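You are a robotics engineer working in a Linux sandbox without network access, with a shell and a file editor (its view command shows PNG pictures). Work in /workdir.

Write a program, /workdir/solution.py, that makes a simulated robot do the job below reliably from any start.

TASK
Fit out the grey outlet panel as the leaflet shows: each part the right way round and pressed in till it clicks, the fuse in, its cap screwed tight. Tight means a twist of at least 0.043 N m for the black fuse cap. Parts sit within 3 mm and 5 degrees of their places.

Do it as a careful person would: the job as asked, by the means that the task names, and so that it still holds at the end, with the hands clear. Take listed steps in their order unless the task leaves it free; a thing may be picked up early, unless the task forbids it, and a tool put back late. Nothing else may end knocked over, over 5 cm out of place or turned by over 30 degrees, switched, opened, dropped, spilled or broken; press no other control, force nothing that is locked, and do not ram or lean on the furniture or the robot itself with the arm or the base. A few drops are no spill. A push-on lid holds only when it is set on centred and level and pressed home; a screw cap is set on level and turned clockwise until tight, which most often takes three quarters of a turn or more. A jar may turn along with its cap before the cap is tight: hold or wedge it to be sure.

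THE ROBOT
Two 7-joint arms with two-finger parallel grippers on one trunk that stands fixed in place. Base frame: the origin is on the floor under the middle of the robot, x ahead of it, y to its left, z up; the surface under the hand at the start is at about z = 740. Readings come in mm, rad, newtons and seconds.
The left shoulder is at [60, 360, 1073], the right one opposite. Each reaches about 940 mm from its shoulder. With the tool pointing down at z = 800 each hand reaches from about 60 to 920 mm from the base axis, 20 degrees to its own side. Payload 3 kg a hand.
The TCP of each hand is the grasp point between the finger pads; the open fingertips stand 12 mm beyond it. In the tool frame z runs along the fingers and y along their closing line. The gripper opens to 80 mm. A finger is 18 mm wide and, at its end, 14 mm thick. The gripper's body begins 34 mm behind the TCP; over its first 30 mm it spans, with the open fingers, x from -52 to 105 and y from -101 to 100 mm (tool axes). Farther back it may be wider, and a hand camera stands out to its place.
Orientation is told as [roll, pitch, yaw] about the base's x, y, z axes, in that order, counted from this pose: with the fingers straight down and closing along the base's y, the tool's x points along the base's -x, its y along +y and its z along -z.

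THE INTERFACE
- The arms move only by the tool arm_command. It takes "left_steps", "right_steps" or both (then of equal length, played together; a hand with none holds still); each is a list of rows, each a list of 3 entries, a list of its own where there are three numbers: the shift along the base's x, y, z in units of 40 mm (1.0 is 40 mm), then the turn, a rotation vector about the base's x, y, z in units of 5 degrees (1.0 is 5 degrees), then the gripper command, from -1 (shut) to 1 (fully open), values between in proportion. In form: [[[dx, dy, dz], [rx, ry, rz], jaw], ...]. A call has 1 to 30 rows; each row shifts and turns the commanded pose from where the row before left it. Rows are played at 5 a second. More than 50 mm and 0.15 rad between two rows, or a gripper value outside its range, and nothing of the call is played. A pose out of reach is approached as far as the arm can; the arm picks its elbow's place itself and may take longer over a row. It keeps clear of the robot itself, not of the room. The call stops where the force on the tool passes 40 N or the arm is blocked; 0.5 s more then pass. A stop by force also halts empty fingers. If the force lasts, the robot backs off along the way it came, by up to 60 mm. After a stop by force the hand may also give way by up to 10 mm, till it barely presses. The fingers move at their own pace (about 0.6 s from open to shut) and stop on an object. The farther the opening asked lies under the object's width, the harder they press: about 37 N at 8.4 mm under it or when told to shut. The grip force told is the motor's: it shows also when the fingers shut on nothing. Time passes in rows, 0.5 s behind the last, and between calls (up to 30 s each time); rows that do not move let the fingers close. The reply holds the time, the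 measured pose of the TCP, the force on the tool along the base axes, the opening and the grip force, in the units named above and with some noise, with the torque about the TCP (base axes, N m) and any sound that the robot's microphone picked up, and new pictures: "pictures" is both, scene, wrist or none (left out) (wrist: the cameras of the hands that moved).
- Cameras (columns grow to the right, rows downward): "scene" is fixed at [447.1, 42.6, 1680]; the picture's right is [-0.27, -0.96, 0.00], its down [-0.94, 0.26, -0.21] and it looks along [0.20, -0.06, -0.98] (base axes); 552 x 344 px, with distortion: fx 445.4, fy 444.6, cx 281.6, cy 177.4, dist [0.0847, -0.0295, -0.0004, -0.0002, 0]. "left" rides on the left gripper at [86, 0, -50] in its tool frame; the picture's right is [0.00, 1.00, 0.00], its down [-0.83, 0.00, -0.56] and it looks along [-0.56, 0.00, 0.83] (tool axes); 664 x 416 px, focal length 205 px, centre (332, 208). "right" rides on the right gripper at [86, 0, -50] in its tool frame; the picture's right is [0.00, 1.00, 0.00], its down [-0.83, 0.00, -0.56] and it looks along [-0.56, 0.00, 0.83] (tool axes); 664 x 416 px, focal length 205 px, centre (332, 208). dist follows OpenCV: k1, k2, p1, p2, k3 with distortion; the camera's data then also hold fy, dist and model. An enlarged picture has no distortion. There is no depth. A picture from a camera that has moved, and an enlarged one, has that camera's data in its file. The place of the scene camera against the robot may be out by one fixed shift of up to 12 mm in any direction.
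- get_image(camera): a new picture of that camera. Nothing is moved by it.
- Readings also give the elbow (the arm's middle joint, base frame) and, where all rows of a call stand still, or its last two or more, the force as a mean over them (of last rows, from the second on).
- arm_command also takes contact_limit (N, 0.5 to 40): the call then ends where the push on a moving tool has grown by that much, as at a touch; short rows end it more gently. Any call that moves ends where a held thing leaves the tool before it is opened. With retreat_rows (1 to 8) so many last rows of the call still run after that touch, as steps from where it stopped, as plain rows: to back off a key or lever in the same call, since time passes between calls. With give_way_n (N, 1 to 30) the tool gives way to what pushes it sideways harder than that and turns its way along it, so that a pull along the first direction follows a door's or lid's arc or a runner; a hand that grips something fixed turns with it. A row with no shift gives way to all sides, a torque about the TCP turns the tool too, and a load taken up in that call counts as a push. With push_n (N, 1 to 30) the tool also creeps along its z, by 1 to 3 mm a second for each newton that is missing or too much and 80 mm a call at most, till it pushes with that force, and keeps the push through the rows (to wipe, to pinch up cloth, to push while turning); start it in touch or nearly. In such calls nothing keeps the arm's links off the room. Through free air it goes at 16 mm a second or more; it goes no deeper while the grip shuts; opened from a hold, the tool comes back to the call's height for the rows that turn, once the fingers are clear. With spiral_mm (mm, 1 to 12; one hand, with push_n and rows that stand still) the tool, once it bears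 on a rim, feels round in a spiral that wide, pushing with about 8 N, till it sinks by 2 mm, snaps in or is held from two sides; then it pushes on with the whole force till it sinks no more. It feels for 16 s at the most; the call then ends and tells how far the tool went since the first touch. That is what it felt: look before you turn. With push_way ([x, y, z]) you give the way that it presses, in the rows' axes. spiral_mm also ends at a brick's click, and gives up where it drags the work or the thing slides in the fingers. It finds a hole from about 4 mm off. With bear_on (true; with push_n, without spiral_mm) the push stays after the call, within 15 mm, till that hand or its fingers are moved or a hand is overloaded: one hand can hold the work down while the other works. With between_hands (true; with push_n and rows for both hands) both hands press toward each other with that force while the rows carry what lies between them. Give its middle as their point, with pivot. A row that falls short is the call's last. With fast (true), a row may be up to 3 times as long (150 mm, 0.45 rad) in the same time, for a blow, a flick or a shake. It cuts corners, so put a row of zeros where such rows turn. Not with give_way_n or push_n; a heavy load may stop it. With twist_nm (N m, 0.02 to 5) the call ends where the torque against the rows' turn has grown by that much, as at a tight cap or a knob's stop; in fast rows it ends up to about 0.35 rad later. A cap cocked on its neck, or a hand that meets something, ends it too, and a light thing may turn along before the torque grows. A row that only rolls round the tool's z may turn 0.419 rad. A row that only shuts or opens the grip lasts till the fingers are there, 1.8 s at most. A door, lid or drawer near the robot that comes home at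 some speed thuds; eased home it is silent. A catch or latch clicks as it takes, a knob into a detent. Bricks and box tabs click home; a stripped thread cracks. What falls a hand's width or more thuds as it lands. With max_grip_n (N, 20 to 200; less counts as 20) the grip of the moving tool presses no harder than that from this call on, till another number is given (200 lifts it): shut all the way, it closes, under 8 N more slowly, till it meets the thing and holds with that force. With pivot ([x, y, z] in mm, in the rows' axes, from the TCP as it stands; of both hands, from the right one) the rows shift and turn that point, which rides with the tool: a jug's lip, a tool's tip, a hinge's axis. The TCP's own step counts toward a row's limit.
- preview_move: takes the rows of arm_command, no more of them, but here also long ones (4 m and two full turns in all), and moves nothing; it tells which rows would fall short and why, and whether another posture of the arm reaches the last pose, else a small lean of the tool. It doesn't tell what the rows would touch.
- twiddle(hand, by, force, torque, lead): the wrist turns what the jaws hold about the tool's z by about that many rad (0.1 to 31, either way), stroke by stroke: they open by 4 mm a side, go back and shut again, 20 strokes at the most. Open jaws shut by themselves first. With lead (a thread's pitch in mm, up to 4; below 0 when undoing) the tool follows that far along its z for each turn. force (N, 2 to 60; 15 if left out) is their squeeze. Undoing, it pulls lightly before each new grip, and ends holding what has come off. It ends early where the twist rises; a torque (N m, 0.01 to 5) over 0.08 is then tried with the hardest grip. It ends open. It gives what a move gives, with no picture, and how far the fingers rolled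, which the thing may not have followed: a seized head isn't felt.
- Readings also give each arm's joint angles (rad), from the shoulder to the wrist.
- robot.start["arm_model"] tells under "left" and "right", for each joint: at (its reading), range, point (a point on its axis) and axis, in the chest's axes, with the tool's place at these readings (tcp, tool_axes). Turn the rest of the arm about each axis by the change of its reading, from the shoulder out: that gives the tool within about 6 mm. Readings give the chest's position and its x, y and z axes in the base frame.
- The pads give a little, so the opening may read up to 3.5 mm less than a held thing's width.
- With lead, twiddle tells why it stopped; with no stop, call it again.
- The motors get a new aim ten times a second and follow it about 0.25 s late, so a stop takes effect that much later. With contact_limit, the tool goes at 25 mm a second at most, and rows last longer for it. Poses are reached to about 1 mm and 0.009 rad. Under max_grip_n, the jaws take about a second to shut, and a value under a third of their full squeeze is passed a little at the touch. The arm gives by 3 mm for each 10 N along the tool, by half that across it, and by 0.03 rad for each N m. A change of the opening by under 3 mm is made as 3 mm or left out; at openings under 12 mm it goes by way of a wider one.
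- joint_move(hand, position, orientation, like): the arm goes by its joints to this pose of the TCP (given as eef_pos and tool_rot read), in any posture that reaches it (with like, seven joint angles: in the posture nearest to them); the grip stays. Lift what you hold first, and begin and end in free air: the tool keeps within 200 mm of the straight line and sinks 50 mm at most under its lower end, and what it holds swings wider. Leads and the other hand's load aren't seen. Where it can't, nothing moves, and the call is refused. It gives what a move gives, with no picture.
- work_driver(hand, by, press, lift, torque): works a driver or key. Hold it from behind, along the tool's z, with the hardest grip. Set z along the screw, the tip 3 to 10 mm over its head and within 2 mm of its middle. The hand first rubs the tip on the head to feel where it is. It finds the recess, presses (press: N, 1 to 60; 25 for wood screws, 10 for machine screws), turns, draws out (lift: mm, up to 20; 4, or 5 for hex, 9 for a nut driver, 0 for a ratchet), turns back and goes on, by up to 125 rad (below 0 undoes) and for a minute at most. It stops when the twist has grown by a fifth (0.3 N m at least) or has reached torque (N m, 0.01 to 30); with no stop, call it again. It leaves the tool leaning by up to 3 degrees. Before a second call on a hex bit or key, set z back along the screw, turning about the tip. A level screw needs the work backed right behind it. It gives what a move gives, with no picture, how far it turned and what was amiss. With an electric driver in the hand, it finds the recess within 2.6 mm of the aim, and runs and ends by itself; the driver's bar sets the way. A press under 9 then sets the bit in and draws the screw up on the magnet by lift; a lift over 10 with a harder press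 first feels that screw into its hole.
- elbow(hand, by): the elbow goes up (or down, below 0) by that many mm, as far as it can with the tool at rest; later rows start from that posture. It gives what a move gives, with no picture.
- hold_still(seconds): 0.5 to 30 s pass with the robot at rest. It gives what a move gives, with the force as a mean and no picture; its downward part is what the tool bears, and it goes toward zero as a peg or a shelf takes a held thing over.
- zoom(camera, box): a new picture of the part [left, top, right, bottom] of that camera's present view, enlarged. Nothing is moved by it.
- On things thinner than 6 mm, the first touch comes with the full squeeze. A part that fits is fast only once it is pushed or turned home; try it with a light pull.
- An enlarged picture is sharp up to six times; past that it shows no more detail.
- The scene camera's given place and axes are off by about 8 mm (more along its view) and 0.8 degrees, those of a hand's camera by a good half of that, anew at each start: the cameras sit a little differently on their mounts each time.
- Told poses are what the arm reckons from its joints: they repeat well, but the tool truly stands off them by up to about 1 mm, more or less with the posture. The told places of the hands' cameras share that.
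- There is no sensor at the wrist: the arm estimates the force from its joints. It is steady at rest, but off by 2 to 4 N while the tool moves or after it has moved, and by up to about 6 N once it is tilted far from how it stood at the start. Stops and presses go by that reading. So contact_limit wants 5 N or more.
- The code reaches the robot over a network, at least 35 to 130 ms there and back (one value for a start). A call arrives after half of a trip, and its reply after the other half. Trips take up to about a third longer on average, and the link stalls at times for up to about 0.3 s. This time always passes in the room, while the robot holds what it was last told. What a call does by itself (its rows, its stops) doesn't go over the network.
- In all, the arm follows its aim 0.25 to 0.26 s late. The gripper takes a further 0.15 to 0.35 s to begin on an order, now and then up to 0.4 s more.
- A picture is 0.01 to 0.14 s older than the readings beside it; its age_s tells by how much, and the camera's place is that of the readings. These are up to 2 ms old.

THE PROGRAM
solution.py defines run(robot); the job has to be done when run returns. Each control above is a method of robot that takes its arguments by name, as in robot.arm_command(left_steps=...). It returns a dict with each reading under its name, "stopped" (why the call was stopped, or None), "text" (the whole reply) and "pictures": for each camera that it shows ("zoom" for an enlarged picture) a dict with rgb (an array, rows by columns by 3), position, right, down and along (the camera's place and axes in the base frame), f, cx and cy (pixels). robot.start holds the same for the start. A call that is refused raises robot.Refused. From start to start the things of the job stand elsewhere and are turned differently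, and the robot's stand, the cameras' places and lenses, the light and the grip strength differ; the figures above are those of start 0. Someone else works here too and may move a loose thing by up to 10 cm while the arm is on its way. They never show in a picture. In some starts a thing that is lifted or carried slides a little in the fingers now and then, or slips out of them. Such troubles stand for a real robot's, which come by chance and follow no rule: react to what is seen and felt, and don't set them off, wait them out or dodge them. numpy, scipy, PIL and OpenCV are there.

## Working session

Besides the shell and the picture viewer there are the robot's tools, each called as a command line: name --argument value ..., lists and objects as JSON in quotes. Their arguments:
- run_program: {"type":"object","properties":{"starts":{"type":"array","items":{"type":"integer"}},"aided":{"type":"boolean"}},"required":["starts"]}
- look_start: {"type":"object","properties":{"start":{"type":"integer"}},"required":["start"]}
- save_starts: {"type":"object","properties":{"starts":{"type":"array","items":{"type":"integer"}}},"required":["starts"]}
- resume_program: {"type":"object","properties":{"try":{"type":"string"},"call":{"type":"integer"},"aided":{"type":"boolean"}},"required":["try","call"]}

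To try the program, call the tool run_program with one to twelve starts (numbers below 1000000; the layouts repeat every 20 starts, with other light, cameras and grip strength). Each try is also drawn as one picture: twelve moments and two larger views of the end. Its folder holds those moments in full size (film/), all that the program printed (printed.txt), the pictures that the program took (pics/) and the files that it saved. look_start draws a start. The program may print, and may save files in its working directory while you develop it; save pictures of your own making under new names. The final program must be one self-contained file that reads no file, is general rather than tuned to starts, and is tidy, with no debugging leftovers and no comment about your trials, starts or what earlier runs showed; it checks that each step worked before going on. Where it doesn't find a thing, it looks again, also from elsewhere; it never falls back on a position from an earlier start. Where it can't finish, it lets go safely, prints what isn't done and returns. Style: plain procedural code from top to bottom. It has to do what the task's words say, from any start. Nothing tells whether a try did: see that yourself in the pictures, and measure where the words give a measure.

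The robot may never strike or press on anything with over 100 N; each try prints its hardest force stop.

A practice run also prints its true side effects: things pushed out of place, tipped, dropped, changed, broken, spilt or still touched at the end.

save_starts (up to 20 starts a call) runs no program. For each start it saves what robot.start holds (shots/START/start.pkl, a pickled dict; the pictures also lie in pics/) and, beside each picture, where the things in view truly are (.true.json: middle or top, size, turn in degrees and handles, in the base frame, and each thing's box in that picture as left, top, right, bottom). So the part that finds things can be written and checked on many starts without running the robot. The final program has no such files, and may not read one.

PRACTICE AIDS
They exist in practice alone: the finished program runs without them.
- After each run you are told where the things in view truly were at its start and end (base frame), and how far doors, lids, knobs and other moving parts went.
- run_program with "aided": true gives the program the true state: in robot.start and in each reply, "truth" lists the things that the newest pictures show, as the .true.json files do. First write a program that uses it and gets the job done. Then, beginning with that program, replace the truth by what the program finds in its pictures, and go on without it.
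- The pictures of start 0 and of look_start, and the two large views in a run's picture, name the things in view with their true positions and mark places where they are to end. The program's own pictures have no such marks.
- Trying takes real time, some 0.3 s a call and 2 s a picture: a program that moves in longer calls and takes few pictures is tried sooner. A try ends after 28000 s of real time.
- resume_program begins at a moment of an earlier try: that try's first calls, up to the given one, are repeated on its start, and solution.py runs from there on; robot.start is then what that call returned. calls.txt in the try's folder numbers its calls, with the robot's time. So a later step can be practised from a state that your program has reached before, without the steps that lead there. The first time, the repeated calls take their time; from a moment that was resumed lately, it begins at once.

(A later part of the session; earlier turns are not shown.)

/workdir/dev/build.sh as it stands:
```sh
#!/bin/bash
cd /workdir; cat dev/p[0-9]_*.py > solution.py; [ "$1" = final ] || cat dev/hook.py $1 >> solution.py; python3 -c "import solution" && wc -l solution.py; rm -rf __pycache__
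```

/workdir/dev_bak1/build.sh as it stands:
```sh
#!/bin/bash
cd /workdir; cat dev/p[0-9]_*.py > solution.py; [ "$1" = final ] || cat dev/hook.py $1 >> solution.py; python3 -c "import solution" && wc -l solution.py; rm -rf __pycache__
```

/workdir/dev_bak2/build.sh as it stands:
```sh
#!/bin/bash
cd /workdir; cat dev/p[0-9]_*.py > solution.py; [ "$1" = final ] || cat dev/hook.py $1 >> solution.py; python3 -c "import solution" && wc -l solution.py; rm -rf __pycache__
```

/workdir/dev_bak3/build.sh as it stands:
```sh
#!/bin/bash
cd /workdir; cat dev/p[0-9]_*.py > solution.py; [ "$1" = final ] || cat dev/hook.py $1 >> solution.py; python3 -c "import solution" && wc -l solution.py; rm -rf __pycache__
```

View /workdir/view/m.png

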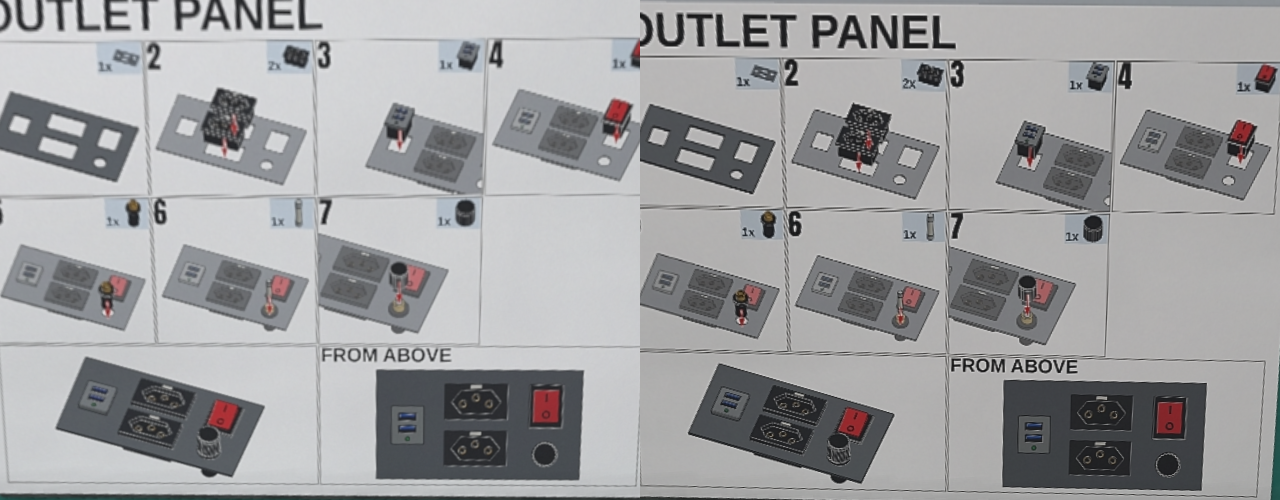

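run_program --starts '[0,3,4,5,6,7,8,9,10]'

```text
start 0: the program ran to its end; ended at 22 s after 15 calls; force stops 0; side effects: none; picture: runs/034_start0/film.png
truly, at the start (base frame, mm): white cartridge fuse middle [675.0, -212.0, 760.0], turned 90.0 degrees; black mains outlet middle [746.0, 94.0, 752.0], turned -151.0 degrees; black mains outlet middle [655.0, 258.0, 752.0], turned -176.0 degrees; grey usb module middle [764.0, 216.0, 752.0], turned -34.0 degrees; red rocker middle [760.0, -9.0, 754.0], turned -92.0 degrees; black fuse socket middle [482.0, -7.0, 749.0], turned 156.0 degrees; black fuse cap middle [629.0, -116.0, 748.0], turned 112.0 degrees; grey outlet panel middle [630.0, 30.0, 775.0], turned -90.0 degrees
truly, at the end (base frame, mm): white cartridge fuse middle [675.0, -212.0, 760.0], turned 90.0 degrees; black mains outlet middle [746.0, 94.0, 752.0], turned -151.0 degrees; black mains outlet middle [655.0, 258.0, 752.0], turned -176.0 degrees; grey usb module middle [764.0, 216.0, 752.0], turned -34.0 degrees; red rocker middle [760.0, -9.0, 754.0], turned -92.0 degrees; black fuse socket middle [482.0, -7.0, 749.0], turned 156.0 degrees; black fuse cap middle [629.0, -116.0, 748.0], turned 112.0 degrees; grey outlet panel middle [630.0, 30.0, 775.0], turned -90.0 degrees; leaflet middle [914.0, 47.0, 873.0], turned -87.0 degrees

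start 3: the program ran to its end; ended at 22 s after 15 calls; force stops 0; side effects: none; picture: runs/034_start3/film.png
truly, at the start (base frame, mm): white cartridge fuse middle [625.0, -262.0, 760.0], turned 90.0 degrees; black mains outlet middle [555.0, 183.0, 752.0], turned 102.0 degrees; black mains outlet middle [654.0, 349.0, 752.0], turned -24.0 degrees; grey usb module middle [674.0, 21.0, 752.0], turned 151.0 degrees; red rocker middle [724.0, -140.0, 754.0], turned 2.0 degrees; black fuse socket middle [632.0, -343.0, 749.0], turned -176.0 degrees; black fuse cap middle [513.0, -164.0, 748.0], turned 11.0 degrees; grey outlet panel middle [580.0, -20.0, 775.0], turned -90.0 degrees
truly, at the end (base frame, mm): white cartridge fuse middle [625.0, -262.0, 760.0], turned 90.0 degrees; black mains outlet middle [555.0, 183.0, 752.0], turned 102.0 degrees; black mains outlet middle [654.0, 349.0, 752.0], turned -24.0 degrees; grey usb module middle [674.0, 21.0, 752.0], turned 151.0 degrees; red rocker middle [724.0, -140.0, 754.0], turned 2.0 degrees; black fuse socket middle [632.0, -343.0, 749.0], turned -176.0 degrees; black fuse cap middle [513.0, -164.0, 748.0], turned 11.0 degrees; grey outlet panel middle [580.0, -20.0, 775.0], turned -90.0 degrees; leaflet middle [871.0, -7.0, 873.0], turned -96.0 degrees

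start 4: the program ran to its end; ended at 23 s after 15 calls; force stops 0; side effects: none; picture: runs/034_start4/film.png
truly, at the start (base frame, mm): white cartridge fuse middle [625.0, -312.0, 760.0], turned 90.0 degrees; black mains outlet middle [682.0, 55.0, 752.0], turned -56.0 degrees; black mains outlet middle [627.0, 227.0, 752.0], turned -114.0 degrees; grey usb module middle [532.0, 174.0, 752.0], turned -69.0 degrees; red rocker middle [497.0, 111.0, 754.0], turned 118.0 degrees; black fuse socket middle [576.0, -437.0, 749.0], turned -69.0 degrees; black fuse cap middle [472.0, -337.0, 748.0], turned 127.0 degrees; grey outlet panel middle [580.0, -70.0, 775.0], turned -90.0 degrees; leaflet middle [859.0, 64.0, 873.0], turned -83.0 degrees
truly, at the end (base frame, mm): white cartridge fuse middle [625.0, -312.0, 760.0], turned 90.0 degrees; black mains outlet middle [682.0, 55.0, 752.0], turned -56.0 degrees; black mains outlet middle [627.0, 227.0, 752.0], turned -114.0 degrees; grey usb module middle [532.0, 174.0, 752.0], turned -69.0 degrees; red rocker middle [497.0, 111.0, 754.0], turned 118.0 degrees; black fuse socket middle [576.0, -437.0, 749.0], turned -69.0 degrees; black fuse cap middle [472.0, -337.0, 748.0], turned 127.0 degrees; grey outlet panel middle [580.0, -70.0, 775.0], turned -90.0 degrees; leaflet middle [859.0, 64.0, 873.0], turned -83.0 degrees

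start 5: the program ran to its end; ended at 23 s after 15 calls; force stops 0; side effects: none; picture: runs/034_start5/film.png
truly, at the start (base frame, mm): white cartridge fuse middle [675.0, -312.0, 760.0], turned 90.0 degrees; black mains outlet middle [647.0, 74.0, 752.0], turned 25.0 degrees; black mains outlet middle [847.0, 102.0, 752.0], turned 126.0 degrees; grey usb module middle [751.0, 14.0, 752.0], turned -68.0 degrees; red rocker middle [580.0, -308.0, 754.0], turned -48.0 degrees; black fuse socket middle [739.0, -368.0, 749.0], turned 22.0 degrees; black fuse cap middle [750.0, -47.0, 748.0], turned -142.0 degrees; grey outlet panel middle [630.0, -70.0, 775.0], turned -90.0 degrees
truly, at the end (base frame, mm): white cartridge fuse middle [675.0, -312.0, 760.0], turned 90.0 degrees; black mains outlet middle [647.0, 74.0, 752.0], turned 25.0 degrees; black mains outlet middle [847.0, 102.0, 752.0], turned 126.0 degrees; grey usb module middle [751.0, 14.0, 752.0], turned -68.0 degrees; red rocker middle [580.0, -308.0, 754.0], turned -48.0 degrees; black fuse socket middle [739.0, -368.0, 749.0], turned 22.0 degrees; black fuse cap middle [750.0, -47.0, 748.0], turned -142.0 degrees; grey outlet panel middle [630.0, -70.0, 775.0], turned -90.0 degrees; leaflet middle [918.0, -167.0, 873.0], turned -96.0 degrees

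start 6: the program ran to its end; ended at 22 s after 15 calls; force stops 0; side effects: none; picture: runs/034_start6/film.png
truly, at the start (base frame, mm): white cartridge fuse middle [675.0, -212.0, 760.0], turned 90.0 degrees; black mains outlet middle [677.0, 184.0, 752.0], turned -36.0 degrees; black mains outlet middle [688.0, 314.0, 752.0], turned -13.0 degrees; grey usb module middle [488.0, 132.0, 752.0], turned 2.0 degrees; red rocker middle [718.0, 1.0, 754.0], turned 25.0 degrees; black fuse socket middle [478.0, -11.0, 749.0], turned -19.0 degrees; black fuse cap middle [513.0, -178.0, 748.0], turned 33.0 degrees; grey outlet panel middle [630.0, 30.0, 775.0], turned -90.0 degrees
truly, at the end (base frame, mm): white cartridge fuse middle [675.0, -212.0, 760.0], turned 90.0 degrees; black mains outlet middle [677.0, 184.0, 752.0], turned -36.0 degrees; black mains outlet middle [688.0, 314.0, 752.0], turned -13.0 degrees; grey usb module middle [488.0, 132.0, 752.0], turned 2.0 degrees; red rocker middle [718.0, 1.0, 754.0], turned 25.0 degrees; black fuse socket middle [478.0, -11.0, 749.0], turned -19.0 degrees; black fuse cap middle [513.0, -178.0, 748.0], turned 33.0 degrees; grey outlet panel middle [630.0, 30.0, 775.0], turned -90.0 degrees; leaflet middle [914.0, 3.0, 873.0], turned -89.0 degrees

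start 7: the program ran to its end; ended at 22 s after 15 calls; force stops 0; side effects: none; picture: runs/034_start7/film.png
truly, at the start (base frame, mm): white cartridge fuse middle [675.0, -212.0, 760.0], turned 90.0 degrees; black mains outlet middle [747.0, 157.0, 752.0], turned -123.0 degrees; black mains outlet middle [680.0, 294.0, 752.0], turned 13.0 degrees; grey usb module middle [732.0, 47.0, 752.0], turned -56.0 degrees; red rocker middle [595.0, -342.0, 754.0], turned 142.0 degrees; black fuse socket middle [459.0, -200.0, 749.0], turned -132.0 degrees; black fuse cap middle [646.0, -106.0, 748.0], turned 68.0 degrees; grey outlet panel middle [630.0, 30.0, 775.0], turned -90.0 degrees; leaflet middle [926.0, -7.0, 873.0], turned -79.0 degrees
truly, at the end (base frame, mm): white cartridge fuse middle [675.0, -212.0, 760.0], turned 90.0 degrees; black mains outlet middle [747.0, 157.0, 752.0], turned -123.0 degrees; black mains outlet middle [680.0, 294.0, 752.0], turned 13.0 degrees; grey usb module middle [732.0, 47.0, 752.0], turned -56.0 degrees; red rocker middle [595.0, -342.0, 754.0], turned 142.0 degrees; black fuse socket middle [459.0, -200.0, 749.0], turned -132.0 degrees; black fuse cap middle [646.0, -106.0, 748.0], turned 68.0 degrees; grey outlet panel middle [630.0, 30.0, 775.0], turned -90.0 degrees; leaflet middle [926.0, -7.0, 873.0], turned -79.0 degrees

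start 8: the program ran to its end; ended at 24 s after 15 calls; force stops 0; side effects: none; picture: runs/034_start8/film.png
truly, at the start (base frame, mm): white cartridge fuse middle [675.0, -212.0, 760.0], turned 90.0 degrees; black mains outlet middle [769.0, 242.0, 752.0], turned 14.0 degrees; black mains outlet middle [649.0, 259.0, 752.0], turned -148.0 degrees; grey usb module middle [724.0, -24.0, 752.0], turned 49.0 degrees; red rocker middle [841.0, -258.0, 754.0], turned 24.0 degrees; black fuse socket middle [753.0, 139.0, 749.0], turned 111.0 degrees; black fuse cap middle [505.0, -104.0, 748.0], turned -87.0 degrees; grey outlet panel middle [630.0, 30.0, 775.0], turned -90.0 degrees
truly, at the end (base frame, mm): white cartridge fuse middle [675.0, -212.0, 760.0], turned 90.0 degrees; black mains outlet middle [769.0, 242.0, 752.0], turned 14.0 degrees; black mains outlet middle [649.0, 259.0, 752.0], turned -148.0 degrees; grey usb module middle [724.0, -24.0, 752.0], turned 49.0 degrees; red rocker middle [841.0, -258.0, 754.0], turned 24.0 degrees; black fuse socket middle [753.0, 139.0, 749.0], turned 111.0 degrees; black fuse cap middle [505.0, -104.0, 748.0], turned -87.0 degrees; grey outlet panel middle [630.0, 30.0, 775.0], turned -90.0 degrees; leaflet middle [942.0, 33.0, 873.0], turned -83.0 degrees

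start 9: the program ran to its end; ended at 23 s after 15 calls; force stops 0; side effects: none; picture: runs/034_start9/film.png
truly, at the start (base frame, mm): white cartridge fuse middle [675.0, -262.0, 760.0], turned 90.0 degrees; black mains outlet middle [708.0, 246.0, 752.0], turned -46.0 degrees; black mains outlet middle [814.0, 187.0, 752.0], turned 76.0 degrees; grey usb module middle [726.0, -95.0, 752.0], turned -17.0 degrees; red rocker middle [539.0, 36.0, 754.0], turned -147.0 degrees; black fuse socket middle [719.0, -194.0, 749.0], turned -27.0 degrees; black fuse cap middle [547.0, -202.0, 748.0], turned -163.0 degrees; grey outlet panel middle [630.0, -20.0, 775.0], turned -90.0 degrees; leaflet middle [900.0, -110.0, 873.0], turned -81.0 degrees
truly, at the end (base frame, mm): white cartridge fuse middle [675.0, -262.0, 760.0], turned 90.0 degrees; black mains outlet middle [708.0, 246.0, 752.0], turned -46.0 degrees; black mains outlet middle [814.0, 187.0, 752.0], turned 76.0 degrees; grey usb module middle [726.0, -95.0, 752.0], turned -17.0 degrees; red rocker middle [539.0, 36.0, 754.0], turned -147.0 degrees; black fuse socket middle [719.0, -194.0, 749.0], turned -27.0 degrees; black fuse cap middle [547.0, -202.0, 748.0], turned -163.0 degrees; grey outlet panel middle [630.0, -20.0, 775.0], turned -90.0 degrees; leaflet middle [900.0, -110.0, 873.0], turned -81.0 degrees

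start 10: the program ran to its end; ended at 22 s after 15 calls; force stops 0; side effects: none; picture: runs/034_start10/film.png
truly, at the start (base frame, mm): white cartridge fuse middle [625.0, -262.0, 760.0], turned 90.0 degrees; black mains outlet middle [700.0, 90.0, 752.0], turned 101.0 degrees; black mains outlet middle [717.0, 159.0, 752.0], turned -61.0 degrees; grey usb module middle [452.0, 25.0, 752.0], turned 113.0 degrees; red rocker middle [454.0, -109.0, 754.0], turned 122.0 degrees; black fuse socket middle [522.0, -257.0, 749.0], turned -152.0 degrees; black fuse cap middle [428.0, -254.0, 748.0], turned -136.0 degrees; grey outlet panel middle [580.0, -20.0, 775.0], turned -90.0 degrees
truly, at the end (base frame, mm): white cartridge fuse middle [625.0, -262.0, 760.0], turned 90.0 degrees; black mains outlet middle [700.0, 90.0, 752.0], turned 101.0 degrees; black mains outlet middle [717.0, 159.0, 752.0], turned -61.0 degrees; grey usb module middle [452.0, 25.0, 752.0], turned 113.0 degrees; red rocker middle [454.0, -109.0, 754.0], turned 122.0 degrees; black fuse socket middle [522.0, -257.0, 749.0], turned -152.0 degrees; grey outlet panel middle [580.0, -20.0, 775.0], turned -90.0 degrees; leaflet middle [873.0, -105.0, 873.0], turned -94.0 degrees
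```

run_program --starts '[11,12,13,14,15,16,17,18,19]'

```text
start 11: the program ran to its end; ended at 22 s after 15 calls; force stops 0; side effects: none; picture: runs/035_start11/film.png
truly, at the start (base frame, mm): white cartridge fuse middle [675.0, -312.0, 760.0], turned 90.0 degrees; black mains outlet middle [597.0, 130.0, 752.0], turned 171.0 degrees; black mains outlet middle [670.0, 214.0, 752.0], turned -86.0 degrees; grey usb module middle [671.0, 120.0, 752.0], turned -143.0 degrees; red rocker middle [538.0, -56.0, 754.0], turned 65.0 degrees; black fuse socket middle [603.0, -279.0, 749.0], turned -163.0 degrees; black fuse cap middle [561.0, -198.0, 748.0], turned -52.0 degrees; grey outlet panel middle [630.0, -70.0, 775.0], turned -90.0 degrees
truly, at the end (base frame, mm): white cartridge fuse middle [675.0, -312.0, 760.0], turned 90.0 degrees; black mains outlet middle [597.0, 130.0, 752.0], turned 171.0 degrees; black mains outlet middle [670.0, 214.0, 752.0], turned -86.0 degrees; grey usb module middle [671.0, 120.0, 752.0], turned -143.0 degrees; red rocker middle [538.0, -56.0, 754.0], turned 65.0 degrees; black fuse socket middle [603.0, -279.0, 749.0], turned -163.0 degrees; black fuse cap middle [561.0, -198.0, 748.0], turned -52.0 degrees; grey outlet panel middle [630.0, -70.0, 775.0], turned -90.0 degrees; leaflet middle [950.0, -82.0, 873.0], turned -93.0 degrees

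start 12: the program ran to its end; ended at 23 s after 15 calls; force stops 0; side effects: none; picture: runs/035_start12/film.png
truly, at the start (base frame, mm): black mains outlet middle [667.0, 162.0, 752.0], turned -90.0 degrees; black mains outlet middle [568.0, 226.0, 752.0], turned -151.0 degrees; grey usb module middle [730.0, 131.0, 752.0], turned 67.0 degrees; red rocker middle [494.0, -94.0, 754.0], turned 22.0 degrees; black fuse socket middle [628.0, 81.0, 749.0], turned 67.0 degrees; black fuse cap middle [546.0, -273.0, 748.0], turned 26.0 degrees; grey outlet panel middle [630.0, -70.0, 775.0], turned -90.0 degrees
truly, at the end (base frame, mm): white cartridge fuse middle [675.0, -312.0, 760.0], turned 90.0 degrees; black mains outlet middle [667.0, 162.0, 752.0], turned -90.0 degrees; black mains outlet middle [568.0, 226.0, 752.0], turned -151.0 degrees; grey usb module middle [730.0, 131.0, 752.0], turned 67.0 degrees; red rocker middle [494.0, -94.0, 754.0], turned 22.0 degrees; black fuse socket middle [628.0, 81.0, 749.0], turned 67.0 degrees; black fuse cap middle [546.0, -273.0, 748.0], turned 26.0 degrees; grey outlet panel middle [630.0, -70.0, 775.0], turned -90.0 degrees; leaflet middle [936.0, -92.0, 873.0], turned -82.0 degrees

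start 13: the program ran to its end; ended at 24 s after 15 calls; force stops 0; side effects: none; picture: runs/035_start13/film.png
truly, at the start (base frame, mm): white cartridge fuse middle [675.0, -212.0, 760.0], turned 90.0 degrees; black mains outlet middle [641.0, 186.0, 752.0], turned -49.0 degrees; black mains outlet middle [654.0, 257.0, 752.0], turned -109.0 degrees; grey usb module middle [521.0, 250.0, 752.0], turned -96.0 degrees; red rocker middle [704.0, 16.0, 754.0], turned 176.0 degrees; black fuse socket middle [483.0, -212.0, 749.0], turned 125.0 degrees; black fuse cap middle [555.0, -131.0, 748.0], turned 41.0 degrees; grey outlet panel middle [630.0, 30.0, 775.0], turned -90.0 degrees; leaflet middle [896.0, 49.0, 873.0], turned -86.0 degrees
truly, at the end (base frame, mm): white cartridge fuse middle [675.0, -212.0, 760.0], turned 90.0 degrees; black mains outlet middle [641.0, 186.0, 752.0], turned -49.0 degrees; black mains outlet middle [654.0, 257.0, 752.0], turned -109.0 degrees; grey usb module middle [521.0, 250.0, 752.0], turned -96.0 degrees; red rocker middle [704.0, 16.0, 754.0], turned 176.0 degrees; black fuse socket middle [483.0, -212.0, 749.0], turned 125.0 degrees; black fuse cap middle [555.0, -131.0, 748.0], turned 41.0 degrees; grey outlet panel middle [630.0, 30.0, 775.0], turned -90.0 degrees; leaflet middle [896.0, 49.0, 873.0], turned -86.0 degrees

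start 14: the program ran to its end; ended at 23 s after 15 calls; force stops 0; side effects: none; picture: runs/035_start14/film.png
truly, at the start (base frame, mm): black mains outlet middle [699.0, 148.0, 752.0], turned -96.0 degrees; black mains outlet middle [582.0, 205.0, 752.0], turned -164.0 degrees; grey usb module middle [665.0, 282.0, 752.0], turned -7.0 degrees; red rocker middle [409.0, -291.0, 754.0], turned 33.0 degrees; black fuse socket middle [720.0, -92.0, 749.0], turned -45.0 degrees; black fuse cap middle [570.0, -251.0, 748.0], turned -93.0 degrees; grey outlet panel middle [580.0, -20.0, 775.0], turned -90.0 degrees
truly, at the end (base frame, mm): white cartridge fuse middle [625.0, -262.0, 760.0], turned 90.0 degrees; black mains outlet middle [699.0, 148.0, 752.0], turned -96.0 degrees; black mains outlet middle [582.0, 205.0, 752.0], turned -164.0 degrees; grey usb module middle [665.0, 282.0, 752.0], turned -7.0 degrees; black fuse socket middle [720.0, -92.0, 749.0], turned -45.0 degrees; black fuse cap middle [570.0, -251.0, 748.0], turned -93.0 degrees; grey outlet panel middle [580.0, -20.0, 775.0], turned -90.0 degrees; leaflet middle [894.0, 48.0, 873.0], turned -84.0 degrees

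start 15: the program ran to its end; ended at 22 s after 15 calls; force stops 0; side effects: none; picture: runs/035_start15/film.png
truly, at the start (base frame, mm): white cartridge fuse middle [625.0, -212.0, 760.0], turned 90.0 degrees; black mains outlet middle [614.0, 192.0, 752.0], turned -154.0 degrees; black mains outlet middle [730.0, 323.0, 752.0], turned 85.0 degrees; grey usb module middle [667.0, 276.0, 752.0], turned 34.0 degrees; red rocker middle [498.0, -143.0, 754.0], turned 140.0 degrees; black fuse socket middle [447.0, -40.0, 749.0], turned -102.0 degrees; black fuse cap middle [474.0, -96.0, 748.0], turned 12.0 degrees; grey outlet panel middle [580.0, 30.0, 775.0], turned -90.0 degrees; leaflet middle [882.0, 10.0, 873.0], turned -83.0 degrees
truly, at the end (base frame, mm): white cartridge fuse middle [625.0, -212.0, 760.0], turned 90.0 degrees; black mains outlet middle [614.0, 192.0, 752.0], turned -154.0 degrees; black mains outlet middle [730.0, 323.0, 752.0], turned 85.0 degrees; grey usb module middle [667.0, 276.0, 752.0], turned 34.0 degrees; red rocker middle [498.0, -143.0, 754.0], turned 140.0 degrees; black fuse socket middle [447.0, -40.0, 749.0], turned -102.0 degrees; black fuse cap middle [474.0, -96.0, 748.0], turned 12.0 degrees; grey outlet panel middle [580.0, 30.0, 775.0], turned -90.0 degrees; leaflet middle [882.0, 10.0, 873.0], turned -83.0 degrees

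start 16: the program ran to its end; ended at 23 s after 15 calls; force stops 0; side effects: none; picture: runs/035_start16/film.png
truly, at the start (base frame, mm): white cartridge fuse middle [675.0, -212.0, 760.0], turned 90.0 degrees; black mains outlet middle [638.0, 240.0, 752.0], turned -22.0 degrees; black mains outlet middle [750.0, 369.0, 752.0], turned 163.0 degrees; grey usb module middle [770.0, 56.0, 752.0], turned 155.0 degrees; red rocker middle [516.0, 112.0, 754.0], turned 15.0 degrees; black fuse socket middle [544.0, 50.0, 749.0], turned 17.0 degrees; black fuse cap middle [501.0, -54.0, 748.0], turned 165.0 degrees; grey outlet panel middle [630.0, 30.0, 775.0], turned -90.0 degrees
truly, at the end (base frame, mm): white cartridge fuse middle [675.0, -212.0, 760.0], turned 90.0 degrees; black mains outlet middle [638.0, 240.0, 752.0], turned -22.0 degrees; black mains outlet middle [750.0, 369.0, 752.0], turned 163.0 degrees; grey usb module middle [770.0, 56.0, 752.0], turned 155.0 degrees; red rocker middle [516.0, 112.0, 754.0], turned 15.0 degrees; black fuse socket middle [544.0, 50.0, 749.0], turned 17.0 degrees; black fuse cap middle [501.0, -54.0, 748.0], turned 165.0 degrees; grey outlet panel middle [630.0, 30.0, 775.0], turned -90.0 degrees; leaflet middle [928.0, 103.0, 873.0], turned -84.0 degrees

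start 17: the program ran to its end; ended at 23 s after 15 calls; force stops 0; side effects: none; picture: runs/035_start17/film.png
truly, at the start (base frame, mm): white cartridge fuse middle [675.0, -212.0, 760.0], turned 90.0 degrees; black mains outlet middle [762.0, 150.0, 752.0], turned -74.0 degrees; black mains outlet middle [543.0, 146.0, 752.0], turned 14.0 degrees; grey usb module middle [543.0, 90.0, 752.0], turned 172.0 degrees; red rocker middle [554.0, -313.0, 754.0], turned 139.0 degrees; black fuse socket middle [771.0, 79.0, 749.0], turned 125.0 degrees; black fuse cap middle [617.0, -112.0, 748.0], turned 116.0 degrees; grey outlet panel middle [630.0, 30.0, 775.0], turned -90.0 degrees
truly, at the end (base frame, mm): white cartridge fuse middle [675.0, -212.0, 760.0], turned 90.0 degrees; black mains outlet middle [762.0, 150.0, 752.0], turned -74.0 degrees; black mains outlet middle [543.0, 146.0, 752.0], turned 14.0 degrees; grey usb module middle [543.0, 90.0, 752.0], turned 172.0 degrees; red rocker middle [554.0, -313.0, 754.0], turned 139.0 degrees; black fuse socket middle [771.0, 79.0, 749.0], turned 125.0 degrees; black fuse cap middle [617.0, -112.0, 748.0], turned 116.0 degrees; grey outlet panel middle [630.0, 30.0, 775.0], turned -90.0 degrees; leaflet middle [942.0, 20.0, 873.0], turned -96.0 degrees

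start 18: the program ran to its end; ended at 23 s after 15 calls; force stops 0; side effects: none; picture: runs/035_start18/film.png
truly, at the start (base frame, mm): white cartridge fuse middle [725.0, -262.0, 760.0], turned 90.0 degrees; black mains outlet middle [751.0, 124.0, 752.0], turned 3.0 degrees; black mains outlet middle [801.0, 217.0, 752.0], turned 150.0 degrees; grey usb module middle [576.0, -67.0, 752.0], turned 122.0 degrees; red rocker middle [579.0, -197.0, 754.0], turned -19.0 degrees; black fuse socket middle [679.0, -347.0, 749.0], turned -13.0 degrees; black fuse cap middle [510.0, -68.0, 748.0], turned 104.0 degrees; grey outlet panel middle [680.0, -20.0, 775.0], turned -90.0 degrees
truly, at the end (base frame, mm): white cartridge fuse middle [725.0, -262.0, 760.0], turned 90.0 degrees; black mains outlet middle [751.0, 124.0, 752.0], turned 3.0 degrees; black mains outlet middle [801.0, 217.0, 752.0], turned 150.0 degrees; grey usb module middle [576.0, -67.0, 752.0], turned 122.0 degrees; red rocker middle [579.0, -197.0, 754.0], turned -19.0 degrees; black fuse socket middle [679.0, -347.0, 749.0], turned -13.0 degrees; black fuse cap middle [510.0, -68.0, 748.0], turned 104.0 degrees; grey outlet panel middle [680.0, -20.0, 775.0], turned -90.0 degrees; leaflet middle [941.0, -73.0, 873.0], turned -84.0 degrees

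start 19: the program ran to its end; ended at 23 s after 15 calls; force stops 0; side effects: none; picture: runs/035_start19/film.png
truly, at the start (base frame, mm): white cartridge fuse middle [675.0, -212.0, 760.0], turned 90.0 degrees; black mains outlet middle [774.0, 311.0, 752.0], turned 175.0 degrees; black mains outlet middle [566.0, 394.0, 752.0], turned 16.0 degrees; grey usb module middle [631.0, 302.0, 752.0], turned 71.0 degrees; red rocker middle [725.0, -265.0, 754.0], turned -58.0 degrees; black fuse socket middle [504.0, -63.0, 749.0], turned 42.0 degrees; black fuse cap middle [561.0, -96.0, 748.0], turned -52.0 degrees; grey outlet panel middle [630.0, 30.0, 775.0], turned -90.0 degrees; leaflet middle [897.0, -18.0, 873.0], turned -92.0 degrees
truly, at the end (base frame, mm): white cartridge fuse middle [675.0, -212.0, 760.0], turned 90.0 degrees; black mains outlet middle [774.0, 311.0, 752.0], turned 175.0 degrees; black mains outlet middle [566.0, 394.0, 752.0], turned 16.0 degrees; grey usb module middle [631.0, 302.0, 752.0], turned 71.0 degrees; red rocker middle [725.0, -265.0, 754.0], turned -58.0 degrees; black fuse socket middle [504.0, -63.0, 749.0], turned 42.0 degrees; black fuse cap middle [561.0, -96.0, 748.0], turned -52.0 degrees; grey outlet panel middle [630.0, 30.0, 775.0], turned -90.0 degrees; leaflet middle [897.0, -18.0, 873.0], turned -92.0 degrees
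```

```bash
cd /workdir; python3 -c "
import cv2,numpy as np,glob
ims=[]
for s in range(20):
    f=glob.glob('runs/03[345]_start%d/leaf.png'%s)
    im=cv2.imread(f[0])[340:500,330:640] if f else np.zeros((160,310,3),np.uint8)
    ims.append(cv2.putText(im.copy(),str(s),(2,150),0,0.6,(0,0,255),2))
cv2.imwrite('view/m.png',np.vstack([np.hstack(ims[i:i+4]) for i in range(0,20,4)]))"
```

```text
(no output)
```

View /workdir/view/m.png

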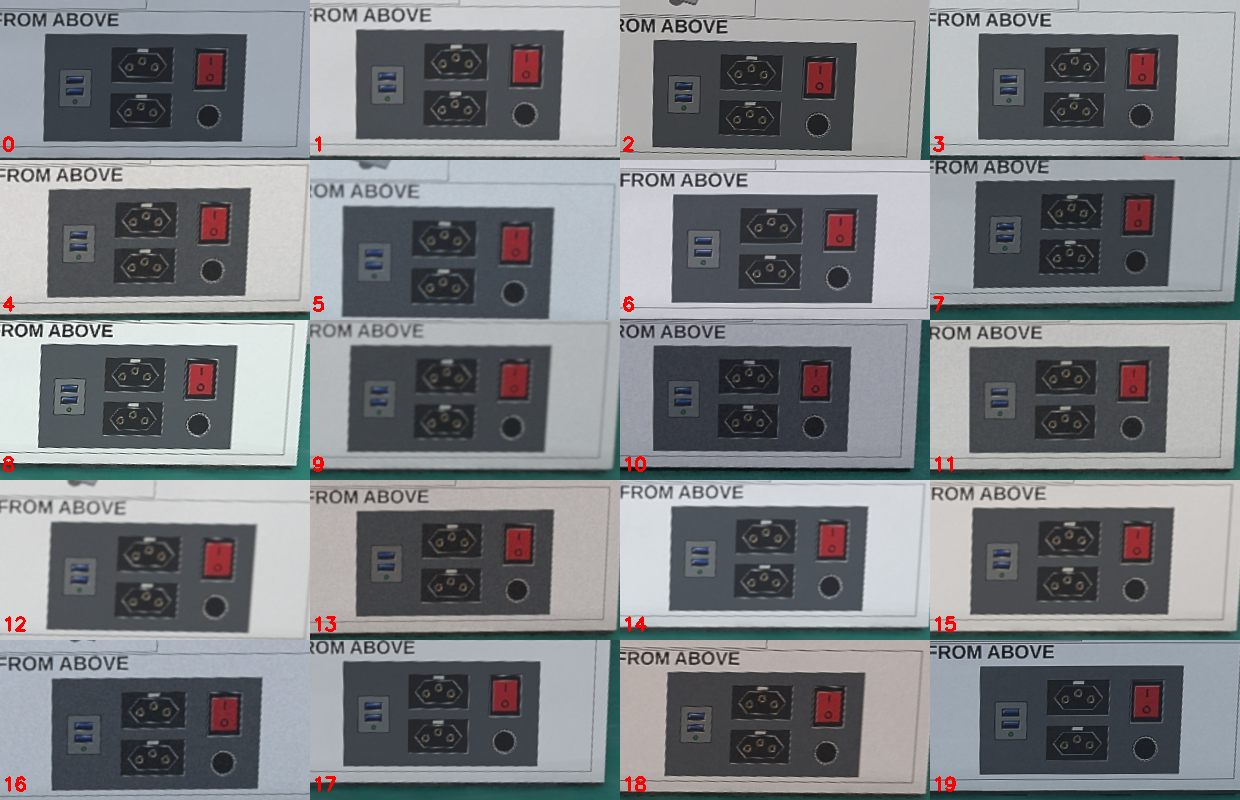

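```bash
cd /workdir; dev/build.sh
```

```text
1578 solution.py
```

run_program --starts '[20,24,36,39,29,33,21,22,23,25]'

```text
start 20: the program ran to its end; ended at 559 s after 281 calls; force stops 0; side effects: none; picture: runs/036_start20/film.png
truly, at the start (base frame, mm): white cartridge fuse middle [675.0, -212.0, 760.0], turned 90.0 degrees; black mains outlet middle [746.0, 94.0, 752.0], turned -151.0 degrees; black mains outlet middle [655.0, 258.0, 752.0], turned -176.0 degrees; grey usb module middle [764.0, 216.0, 752.0], turned -34.0 degrees; red rocker middle [760.0, -9.0, 754.0], turned -92.0 degrees; black fuse socket middle [482.0, -7.0, 749.0], turned 156.0 degrees; black fuse cap middle [629.0, -116.0, 748.0], turned 112.0 degrees; grey outlet panel middle [630.0, 30.0, 775.0], turned -90.0 degrees; leaflet middle [914.0, 47.0, 873.0], turned -87.0 degrees
truly, at the end (base frame, mm): white cartridge fuse middle [609.0, -19.0, 776.0], turned 89.0 degrees; black mains outlet middle [647.0, 32.0, 768.0], turned -90.0 degrees; black mains outlet middle [613.0, 32.0, 768.0], turned -90.0 degrees; grey usb module middle [630.0, 82.0, 768.0], turned -90.0 degrees; red rocker middle [644.0, -19.0, 771.0], turned -90.0 degrees; black fuse socket middle [609.0, -19.0, 768.0], turned 0.0 degrees; black fuse cap middle [609.0, -19.0, 788.0], turned 127.0 degrees
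The panel is fitted out.

start 24: the program ran to its end; ended at 574 s after 283 calls; force stops 0; side effects: none; picture: runs/036_start24/film.png
truly, at the start (base frame, mm): white cartridge fuse middle [625.0, -312.0, 760.0], turned 90.0 degrees; black mains outlet middle [682.0, 55.0, 752.0], turned -56.0 degrees; black mains outlet middle [627.0, 227.0, 752.0], turned -114.0 degrees; grey usb module middle [532.0, 174.0, 752.0], turned -69.0 degrees; red rocker middle [497.0, 111.0, 754.0], turned 118.0 degrees; black fuse socket middle [576.0, -437.0, 749.0], turned -69.0 degrees; black fuse cap middle [472.0, -337.0, 748.0], turned 127.0 degrees; grey outlet panel middle [580.0, -70.0, 775.0], turned -90.0 degrees; leaflet middle [859.0, 64.0, 873.0], turned -83.0 degrees
truly, at the end (base frame, mm): white cartridge fuse middle [558.0, -119.0, 776.0], turned 93.0 degrees; black mains outlet middle [597.0, -68.0, 768.0], turned -90.0 degrees; black mains outlet middle [563.0, -68.0, 768.0], turned -90.0 degrees; grey usb module middle [580.0, -18.0, 768.0], turned -90.0 degrees; red rocker middle [594.0, -119.0, 771.0], turned -90.0 degrees; black fuse socket middle [559.0, -119.0, 768.0], turned 0.0 degrees; black fuse cap middle [559.0, -119.0, 788.0], turned 133.0 degrees
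The panel is fitted out.

start 36: the program ran to its end; ended at 572 s after 283 calls; force stops 0; side effects: none; picture: runs/036_start36/film.png
truly, at the start (base frame, mm): white cartridge fuse middle [675.0, -212.0, 760.0], turned 90.0 degrees; black mains outlet middle [638.0, 239.0, 752.0], turned -23.0 degrees; black mains outlet middle [750.0, 369.0, 752.0], turned 163.0 degrees; grey usb module middle [770.0, 56.0, 752.0], turned 155.0 degrees; red rocker middle [516.0, 112.0, 754.0], turned 15.0 degrees; black fuse socket middle [544.0, 50.0, 749.0], turned 17.0 degrees; black fuse cap middle [501.0, -54.0, 748.0], turned 164.0 degrees; grey outlet panel middle [630.0, 30.0, 775.0], turned -90.0 degrees
truly, at the end (base frame, mm): white cartridge fuse middle [609.0, -18.0, 776.0], turned -31.0 degrees; black mains outlet middle [647.0, 32.0, 768.0], turned -90.0 degrees; black mains outlet middle [613.0, 32.0, 768.0], turned -90.0 degrees; grey usb module middle [630.0, 82.0, 768.0], turned -90.0 degrees; red rocker middle [644.0, -19.0, 771.0], turned -90.0 degrees; black fuse socket middle [609.0, -19.0, 768.0], turned 1.0 degrees; black fuse cap middle [609.0, -19.0, 788.0], turned 168.0 degrees
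The panel is fitted out.

start 39: the program ran to its end; ended at 579 s after 280 calls; force stops 0; side effects: none; picture: runs/036_start39/film.png
truly, at the start (base frame, mm): white cartridge fuse middle [675.0, -212.0, 760.0], turned 90.0 degrees; black mains outlet middle [774.0, 311.0, 752.0], turned 175.0 degrees; black mains outlet middle [566.0, 394.0, 752.0], turned 16.0 degrees; grey usb module middle [631.0, 302.0, 752.0], turned 71.0 degrees; red rocker middle [725.0, -265.0, 754.0], turned -58.0 degrees; black fuse socket middle [504.0, -63.0, 749.0], turned 42.0 degrees; black fuse cap middle [561.0, -96.0, 748.0], turned -52.0 degrees; grey outlet panel middle [630.0, 30.0, 775.0], turned -90.0 degrees; leaflet middle [897.0, -18.0, 873.0], turned -92.0 degrees
truly, at the end (base frame, mm): white cartridge fuse middle [609.0, -19.0, 776.0], turned 91.0 degrees; black mains outlet middle [647.0, 32.0, 768.0], turned -90.0 degrees; black mains outlet middle [613.0, 32.0, 768.0], turned -90.0 degrees; grey usb module middle [630.0, 82.0, 768.0], turned -90.0 degrees; red rocker middle [644.0, -19.0, 771.0], turned -90.0 degrees; black fuse socket middle [609.0, -19.0, 768.0], turned 1.0 degrees; black fuse cap middle [609.0, -19.0, 788.0], turned -64.0 degrees
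The panel is fitted out.

start 29: the program ran to its end; ended at 625 s after 287 calls; force stops 1, the hardest at 40 N; side effects: none; picture: runs/036_start29/film.png
truly, at the start (base frame, mm): white cartridge fuse middle [675.0, -262.0, 760.0], turned 90.0 degrees; black mains outlet middle [708.0, 246.0, 752.0], turned -46.0 degrees; black mains outlet middle [814.0, 187.0, 752.0], turned 76.0 degrees; grey usb module middle [726.0, -95.0, 752.0], turned -17.0 degrees; red rocker middle [539.0, 36.0, 754.0], turned -147.0 degrees; black fuse socket middle [719.0, -194.0, 749.0], turned -27.0 degrees; black fuse cap middle [547.0, -202.0, 748.0], turned -163.0 degrees; grey outlet panel middle [630.0, -20.0, 775.0], turned -90.0 degrees
truly, at the end (base frame, mm): white cartridge fuse middle [609.0, -69.0, 776.0], turned -30.0 degrees; black mains outlet middle [613.0, -18.0, 768.0], turned -90.0 degrees; black mains outlet middle [647.0, -18.0, 768.0], turned -90.0 degrees; grey usb module middle [630.0, 32.0, 768.0], turned -90.0 degrees; red rocker middle [644.0, -69.0, 771.0], turned -90.0 degrees; black fuse socket middle [609.0, -69.0, 768.0], turned 1.0 degrees; black fuse cap middle [609.0, -69.0, 788.0], turned 156.0 degrees
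The panel is fitted out.

start 33: the program ran to its end; ended at 573 s after 287 calls; force stops 0; side effects: none; picture: runs/036_start33/film.png
truly, at the start (base frame, mm): white cartridge fuse middle [675.0, -212.0, 760.0], turned 90.0 degrees; black mains outlet middle [641.0, 186.0, 752.0], turned -49.0 degrees; black mains outlet middle [654.0, 257.0, 752.0], turned -109.0 degrees; grey usb module middle [521.0, 250.0, 752.0], turned -96.0 degrees; red rocker middle [704.0, 16.0, 754.0], turned 176.0 degrees; black fuse socket middle [483.0, -212.0, 749.0], turned 125.0 degrees; black fuse cap middle [555.0, -131.0, 748.0], turned 41.0 degrees; grey outlet panel middle [630.0, 30.0, 775.0], turned -90.0 degrees
truly, at the end (base frame, mm): white cartridge fuse middle [609.0, -20.0, 776.0], turned -8.0 degrees; black mains outlet middle [647.0, 32.0, 768.0], turned -90.0 degrees; black mains outlet middle [613.0, 32.0, 768.0], turned -90.0 degrees; grey usb module middle [630.0, 82.0, 768.0], turned -90.0 degrees; red rocker middle [644.0, -19.0, 771.0], turned -90.0 degrees; black fuse socket middle [609.0, -19.0, 768.0], turned 0.0 degrees; black fuse cap middle [609.0, -19.0, 788.0], turned 27.0 degrees
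The panel is fitted out.

start 21: the program ran to its end; ended at 606 s after 294 calls; force stops 0; side effects: none; picture: runs/036_start21/film.png
truly, at the start (base frame, mm): white cartridge fuse middle [675.0, -212.0, 760.0], turned 90.0 degrees; black mains outlet middle [618.0, 268.0, 752.0], turned 124.0 degrees; black mains outlet middle [821.0, 327.0, 752.0], turned -16.0 degrees; grey usb module middle [624.0, 164.0, 752.0], turned 162.0 degrees; red rocker middle [537.0, -42.0, 754.0], turned -77.0 degrees; black fuse socket middle [696.0, -245.0, 748.0], turned -46.0 degrees; black fuse cap middle [567.0, -241.0, 748.0], turned 44.0 degrees; grey outlet panel middle [630.0, 30.0, 775.0], turned -90.0 degrees; leaflet middle [902.0, -63.0, 873.0], turned -98.0 degrees
truly, at the end (base frame, mm): white cartridge fuse middle [609.0, -19.0, 776.0], turned -28.0 degrees; black mains outlet middle [647.0, 32.0, 768.0], turned -90.0 degrees; black mains outlet middle [613.0, 32.0, 768.0], turned -90.0 degrees; grey usb module middle [630.0, 82.0, 768.0], turned -90.0 degrees; red rocker middle [644.0, -19.0, 771.0], turned -90.0 degrees; black fuse socket middle [609.0, -19.0, 768.0], turned -23.0 degrees; black fuse cap middle [609.0, -19.0, 788.0], turned 30.0 degrees
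The panel is fitted out.

start 22: the program ran to its end; ended at 585 s after 286 calls; force stops 0; side effects: none; picture: runs/036_start22/film.png
truly, at the start (base frame, mm): white cartridge fuse middle [625.0, -312.0, 760.0], turned 90.0 degrees; black mains outlet middle [671.0, 82.0, 752.0], turned 131.0 degrees; black mains outlet middle [461.0, -36.0, 752.0], turned -65.0 degrees; grey usb module middle [678.0, 225.0, 752.0], turned 21.0 degrees; red rocker middle [660.0, -43.0, 754.0], turned 163.0 degrees; black fuse socket middle [677.0, -155.0, 749.0], turned 147.0 degrees; black fuse cap middle [464.0, -141.0, 748.0], turned -97.0 degrees; grey outlet panel middle [580.0, -70.0, 775.0], turned -90.0 degrees; leaflet middle [890.0, -54.0, 873.0], turned -97.0 degrees
truly, at the end (base frame, mm): white cartridge fuse middle [559.0, -119.0, 776.0], turned -28.0 degrees; black mains outlet middle [563.0, -68.0, 768.0], turned -90.0 degrees; black mains outlet middle [597.0, -68.0, 768.0], turned -90.0 degrees; grey usb module middle [580.0, -18.0, 768.0], turned -90.0 degrees; red rocker middle [594.0, -119.0, 771.0], turned -90.0 degrees; black fuse socket middle [559.0, -119.0, 768.0], turned 3.0 degrees; black fuse cap middle [559.0, -119.0, 788.0], turned -171.0 degrees
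The panel is fitted out.

start 23: the program ran to its end; ended at 658 s after 320 calls; force stops 0; side effects: none; picture: runs/036_start23/film.png
truly, at the start (base frame, mm): white cartridge fuse middle [625.0, -262.0, 760.0], turned 90.0 degrees; black mains outlet middle [555.0, 183.0, 752.0], turned 102.0 degrees; black mains outlet middle [654.0, 349.0, 752.0], turned -24.0 degrees; grey usb module middle [674.0, 21.0, 752.0], turned 151.0 degrees; red rocker middle [724.0, -140.0, 754.0], turned 2.0 degrees; black fuse socket middle [632.0, -343.0, 749.0], turned -176.0 degrees; black fuse cap middle [513.0, -164.0, 748.0], turned 11.0 degrees; grey outlet panel middle [580.0, -20.0, 775.0], turned -90.0 degrees
truly, at the end (base frame, mm): white cartridge fuse middle [559.0, -69.0, 776.0], turned -45.0 degrees; black mains outlet middle [597.0, -18.0, 768.0], turned -90.0 degrees; black mains outlet middle [563.0, -18.0, 768.0], turned -90.0 degrees; grey usb module middle [580.0, 32.0, 768.0], turned -90.0 degrees; red rocker middle [594.0, -69.0, 771.0], turned -90.0 degrees; black fuse socket middle [559.0, -69.0, 768.0], turned 11.0 degrees; black fuse cap middle [559.0, -69.0, 788.0], turned 17.0 degrees
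The USB module: the USB module is no longer where it was seen
The panel is fitted out.

start 25: the program ran to its end; ended at 662 s after 318 calls; force stops 0; side effects: none; picture: runs/036_start25/film.png
truly, at the start (base frame, mm): white cartridge fuse middle [675.0, -312.0, 760.0], turned 90.0 degrees; black mains outlet middle [647.0, 74.0, 752.0], turned 25.0 degrees; black mains outlet middle [847.0, 102.0, 752.0], turned 126.0 degrees; grey usb module middle [751.0, 15.0, 752.0], turned -68.0 degrees; red rocker middle [580.0, -307.0, 754.0], turned -48.0 degrees; black fuse socket middle [739.0, -368.0, 749.0], turned 22.0 degrees; black fuse cap middle [750.0, -47.0, 748.0], turned -142.0 degrees; grey outlet panel middle [630.0, -70.0, 775.0], turned -90.0 degrees
truly, at the end (base frame, mm): white cartridge fuse middle [609.0, -119.0, 776.0], turned 88.0 degrees; black mains outlet middle [647.0, -68.0, 768.0], turned -90.0 degrees; black mains outlet middle [613.0, -68.0, 768.0], turned -90.0 degrees; grey usb module middle [630.0, -18.0, 768.0], turned -90.0 degrees; red rocker middle [644.0, -119.0, 771.0], turned -90.0 degrees; black fuse socket middle [609.0, -119.0, 768.0], turned 140.0 degrees; black fuse cap middle [609.0, -119.0, 788.0], turned 83.0 degrees
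The fuse socket: the fuse socket is no longer where it was seen
The panel is fitted out.
```

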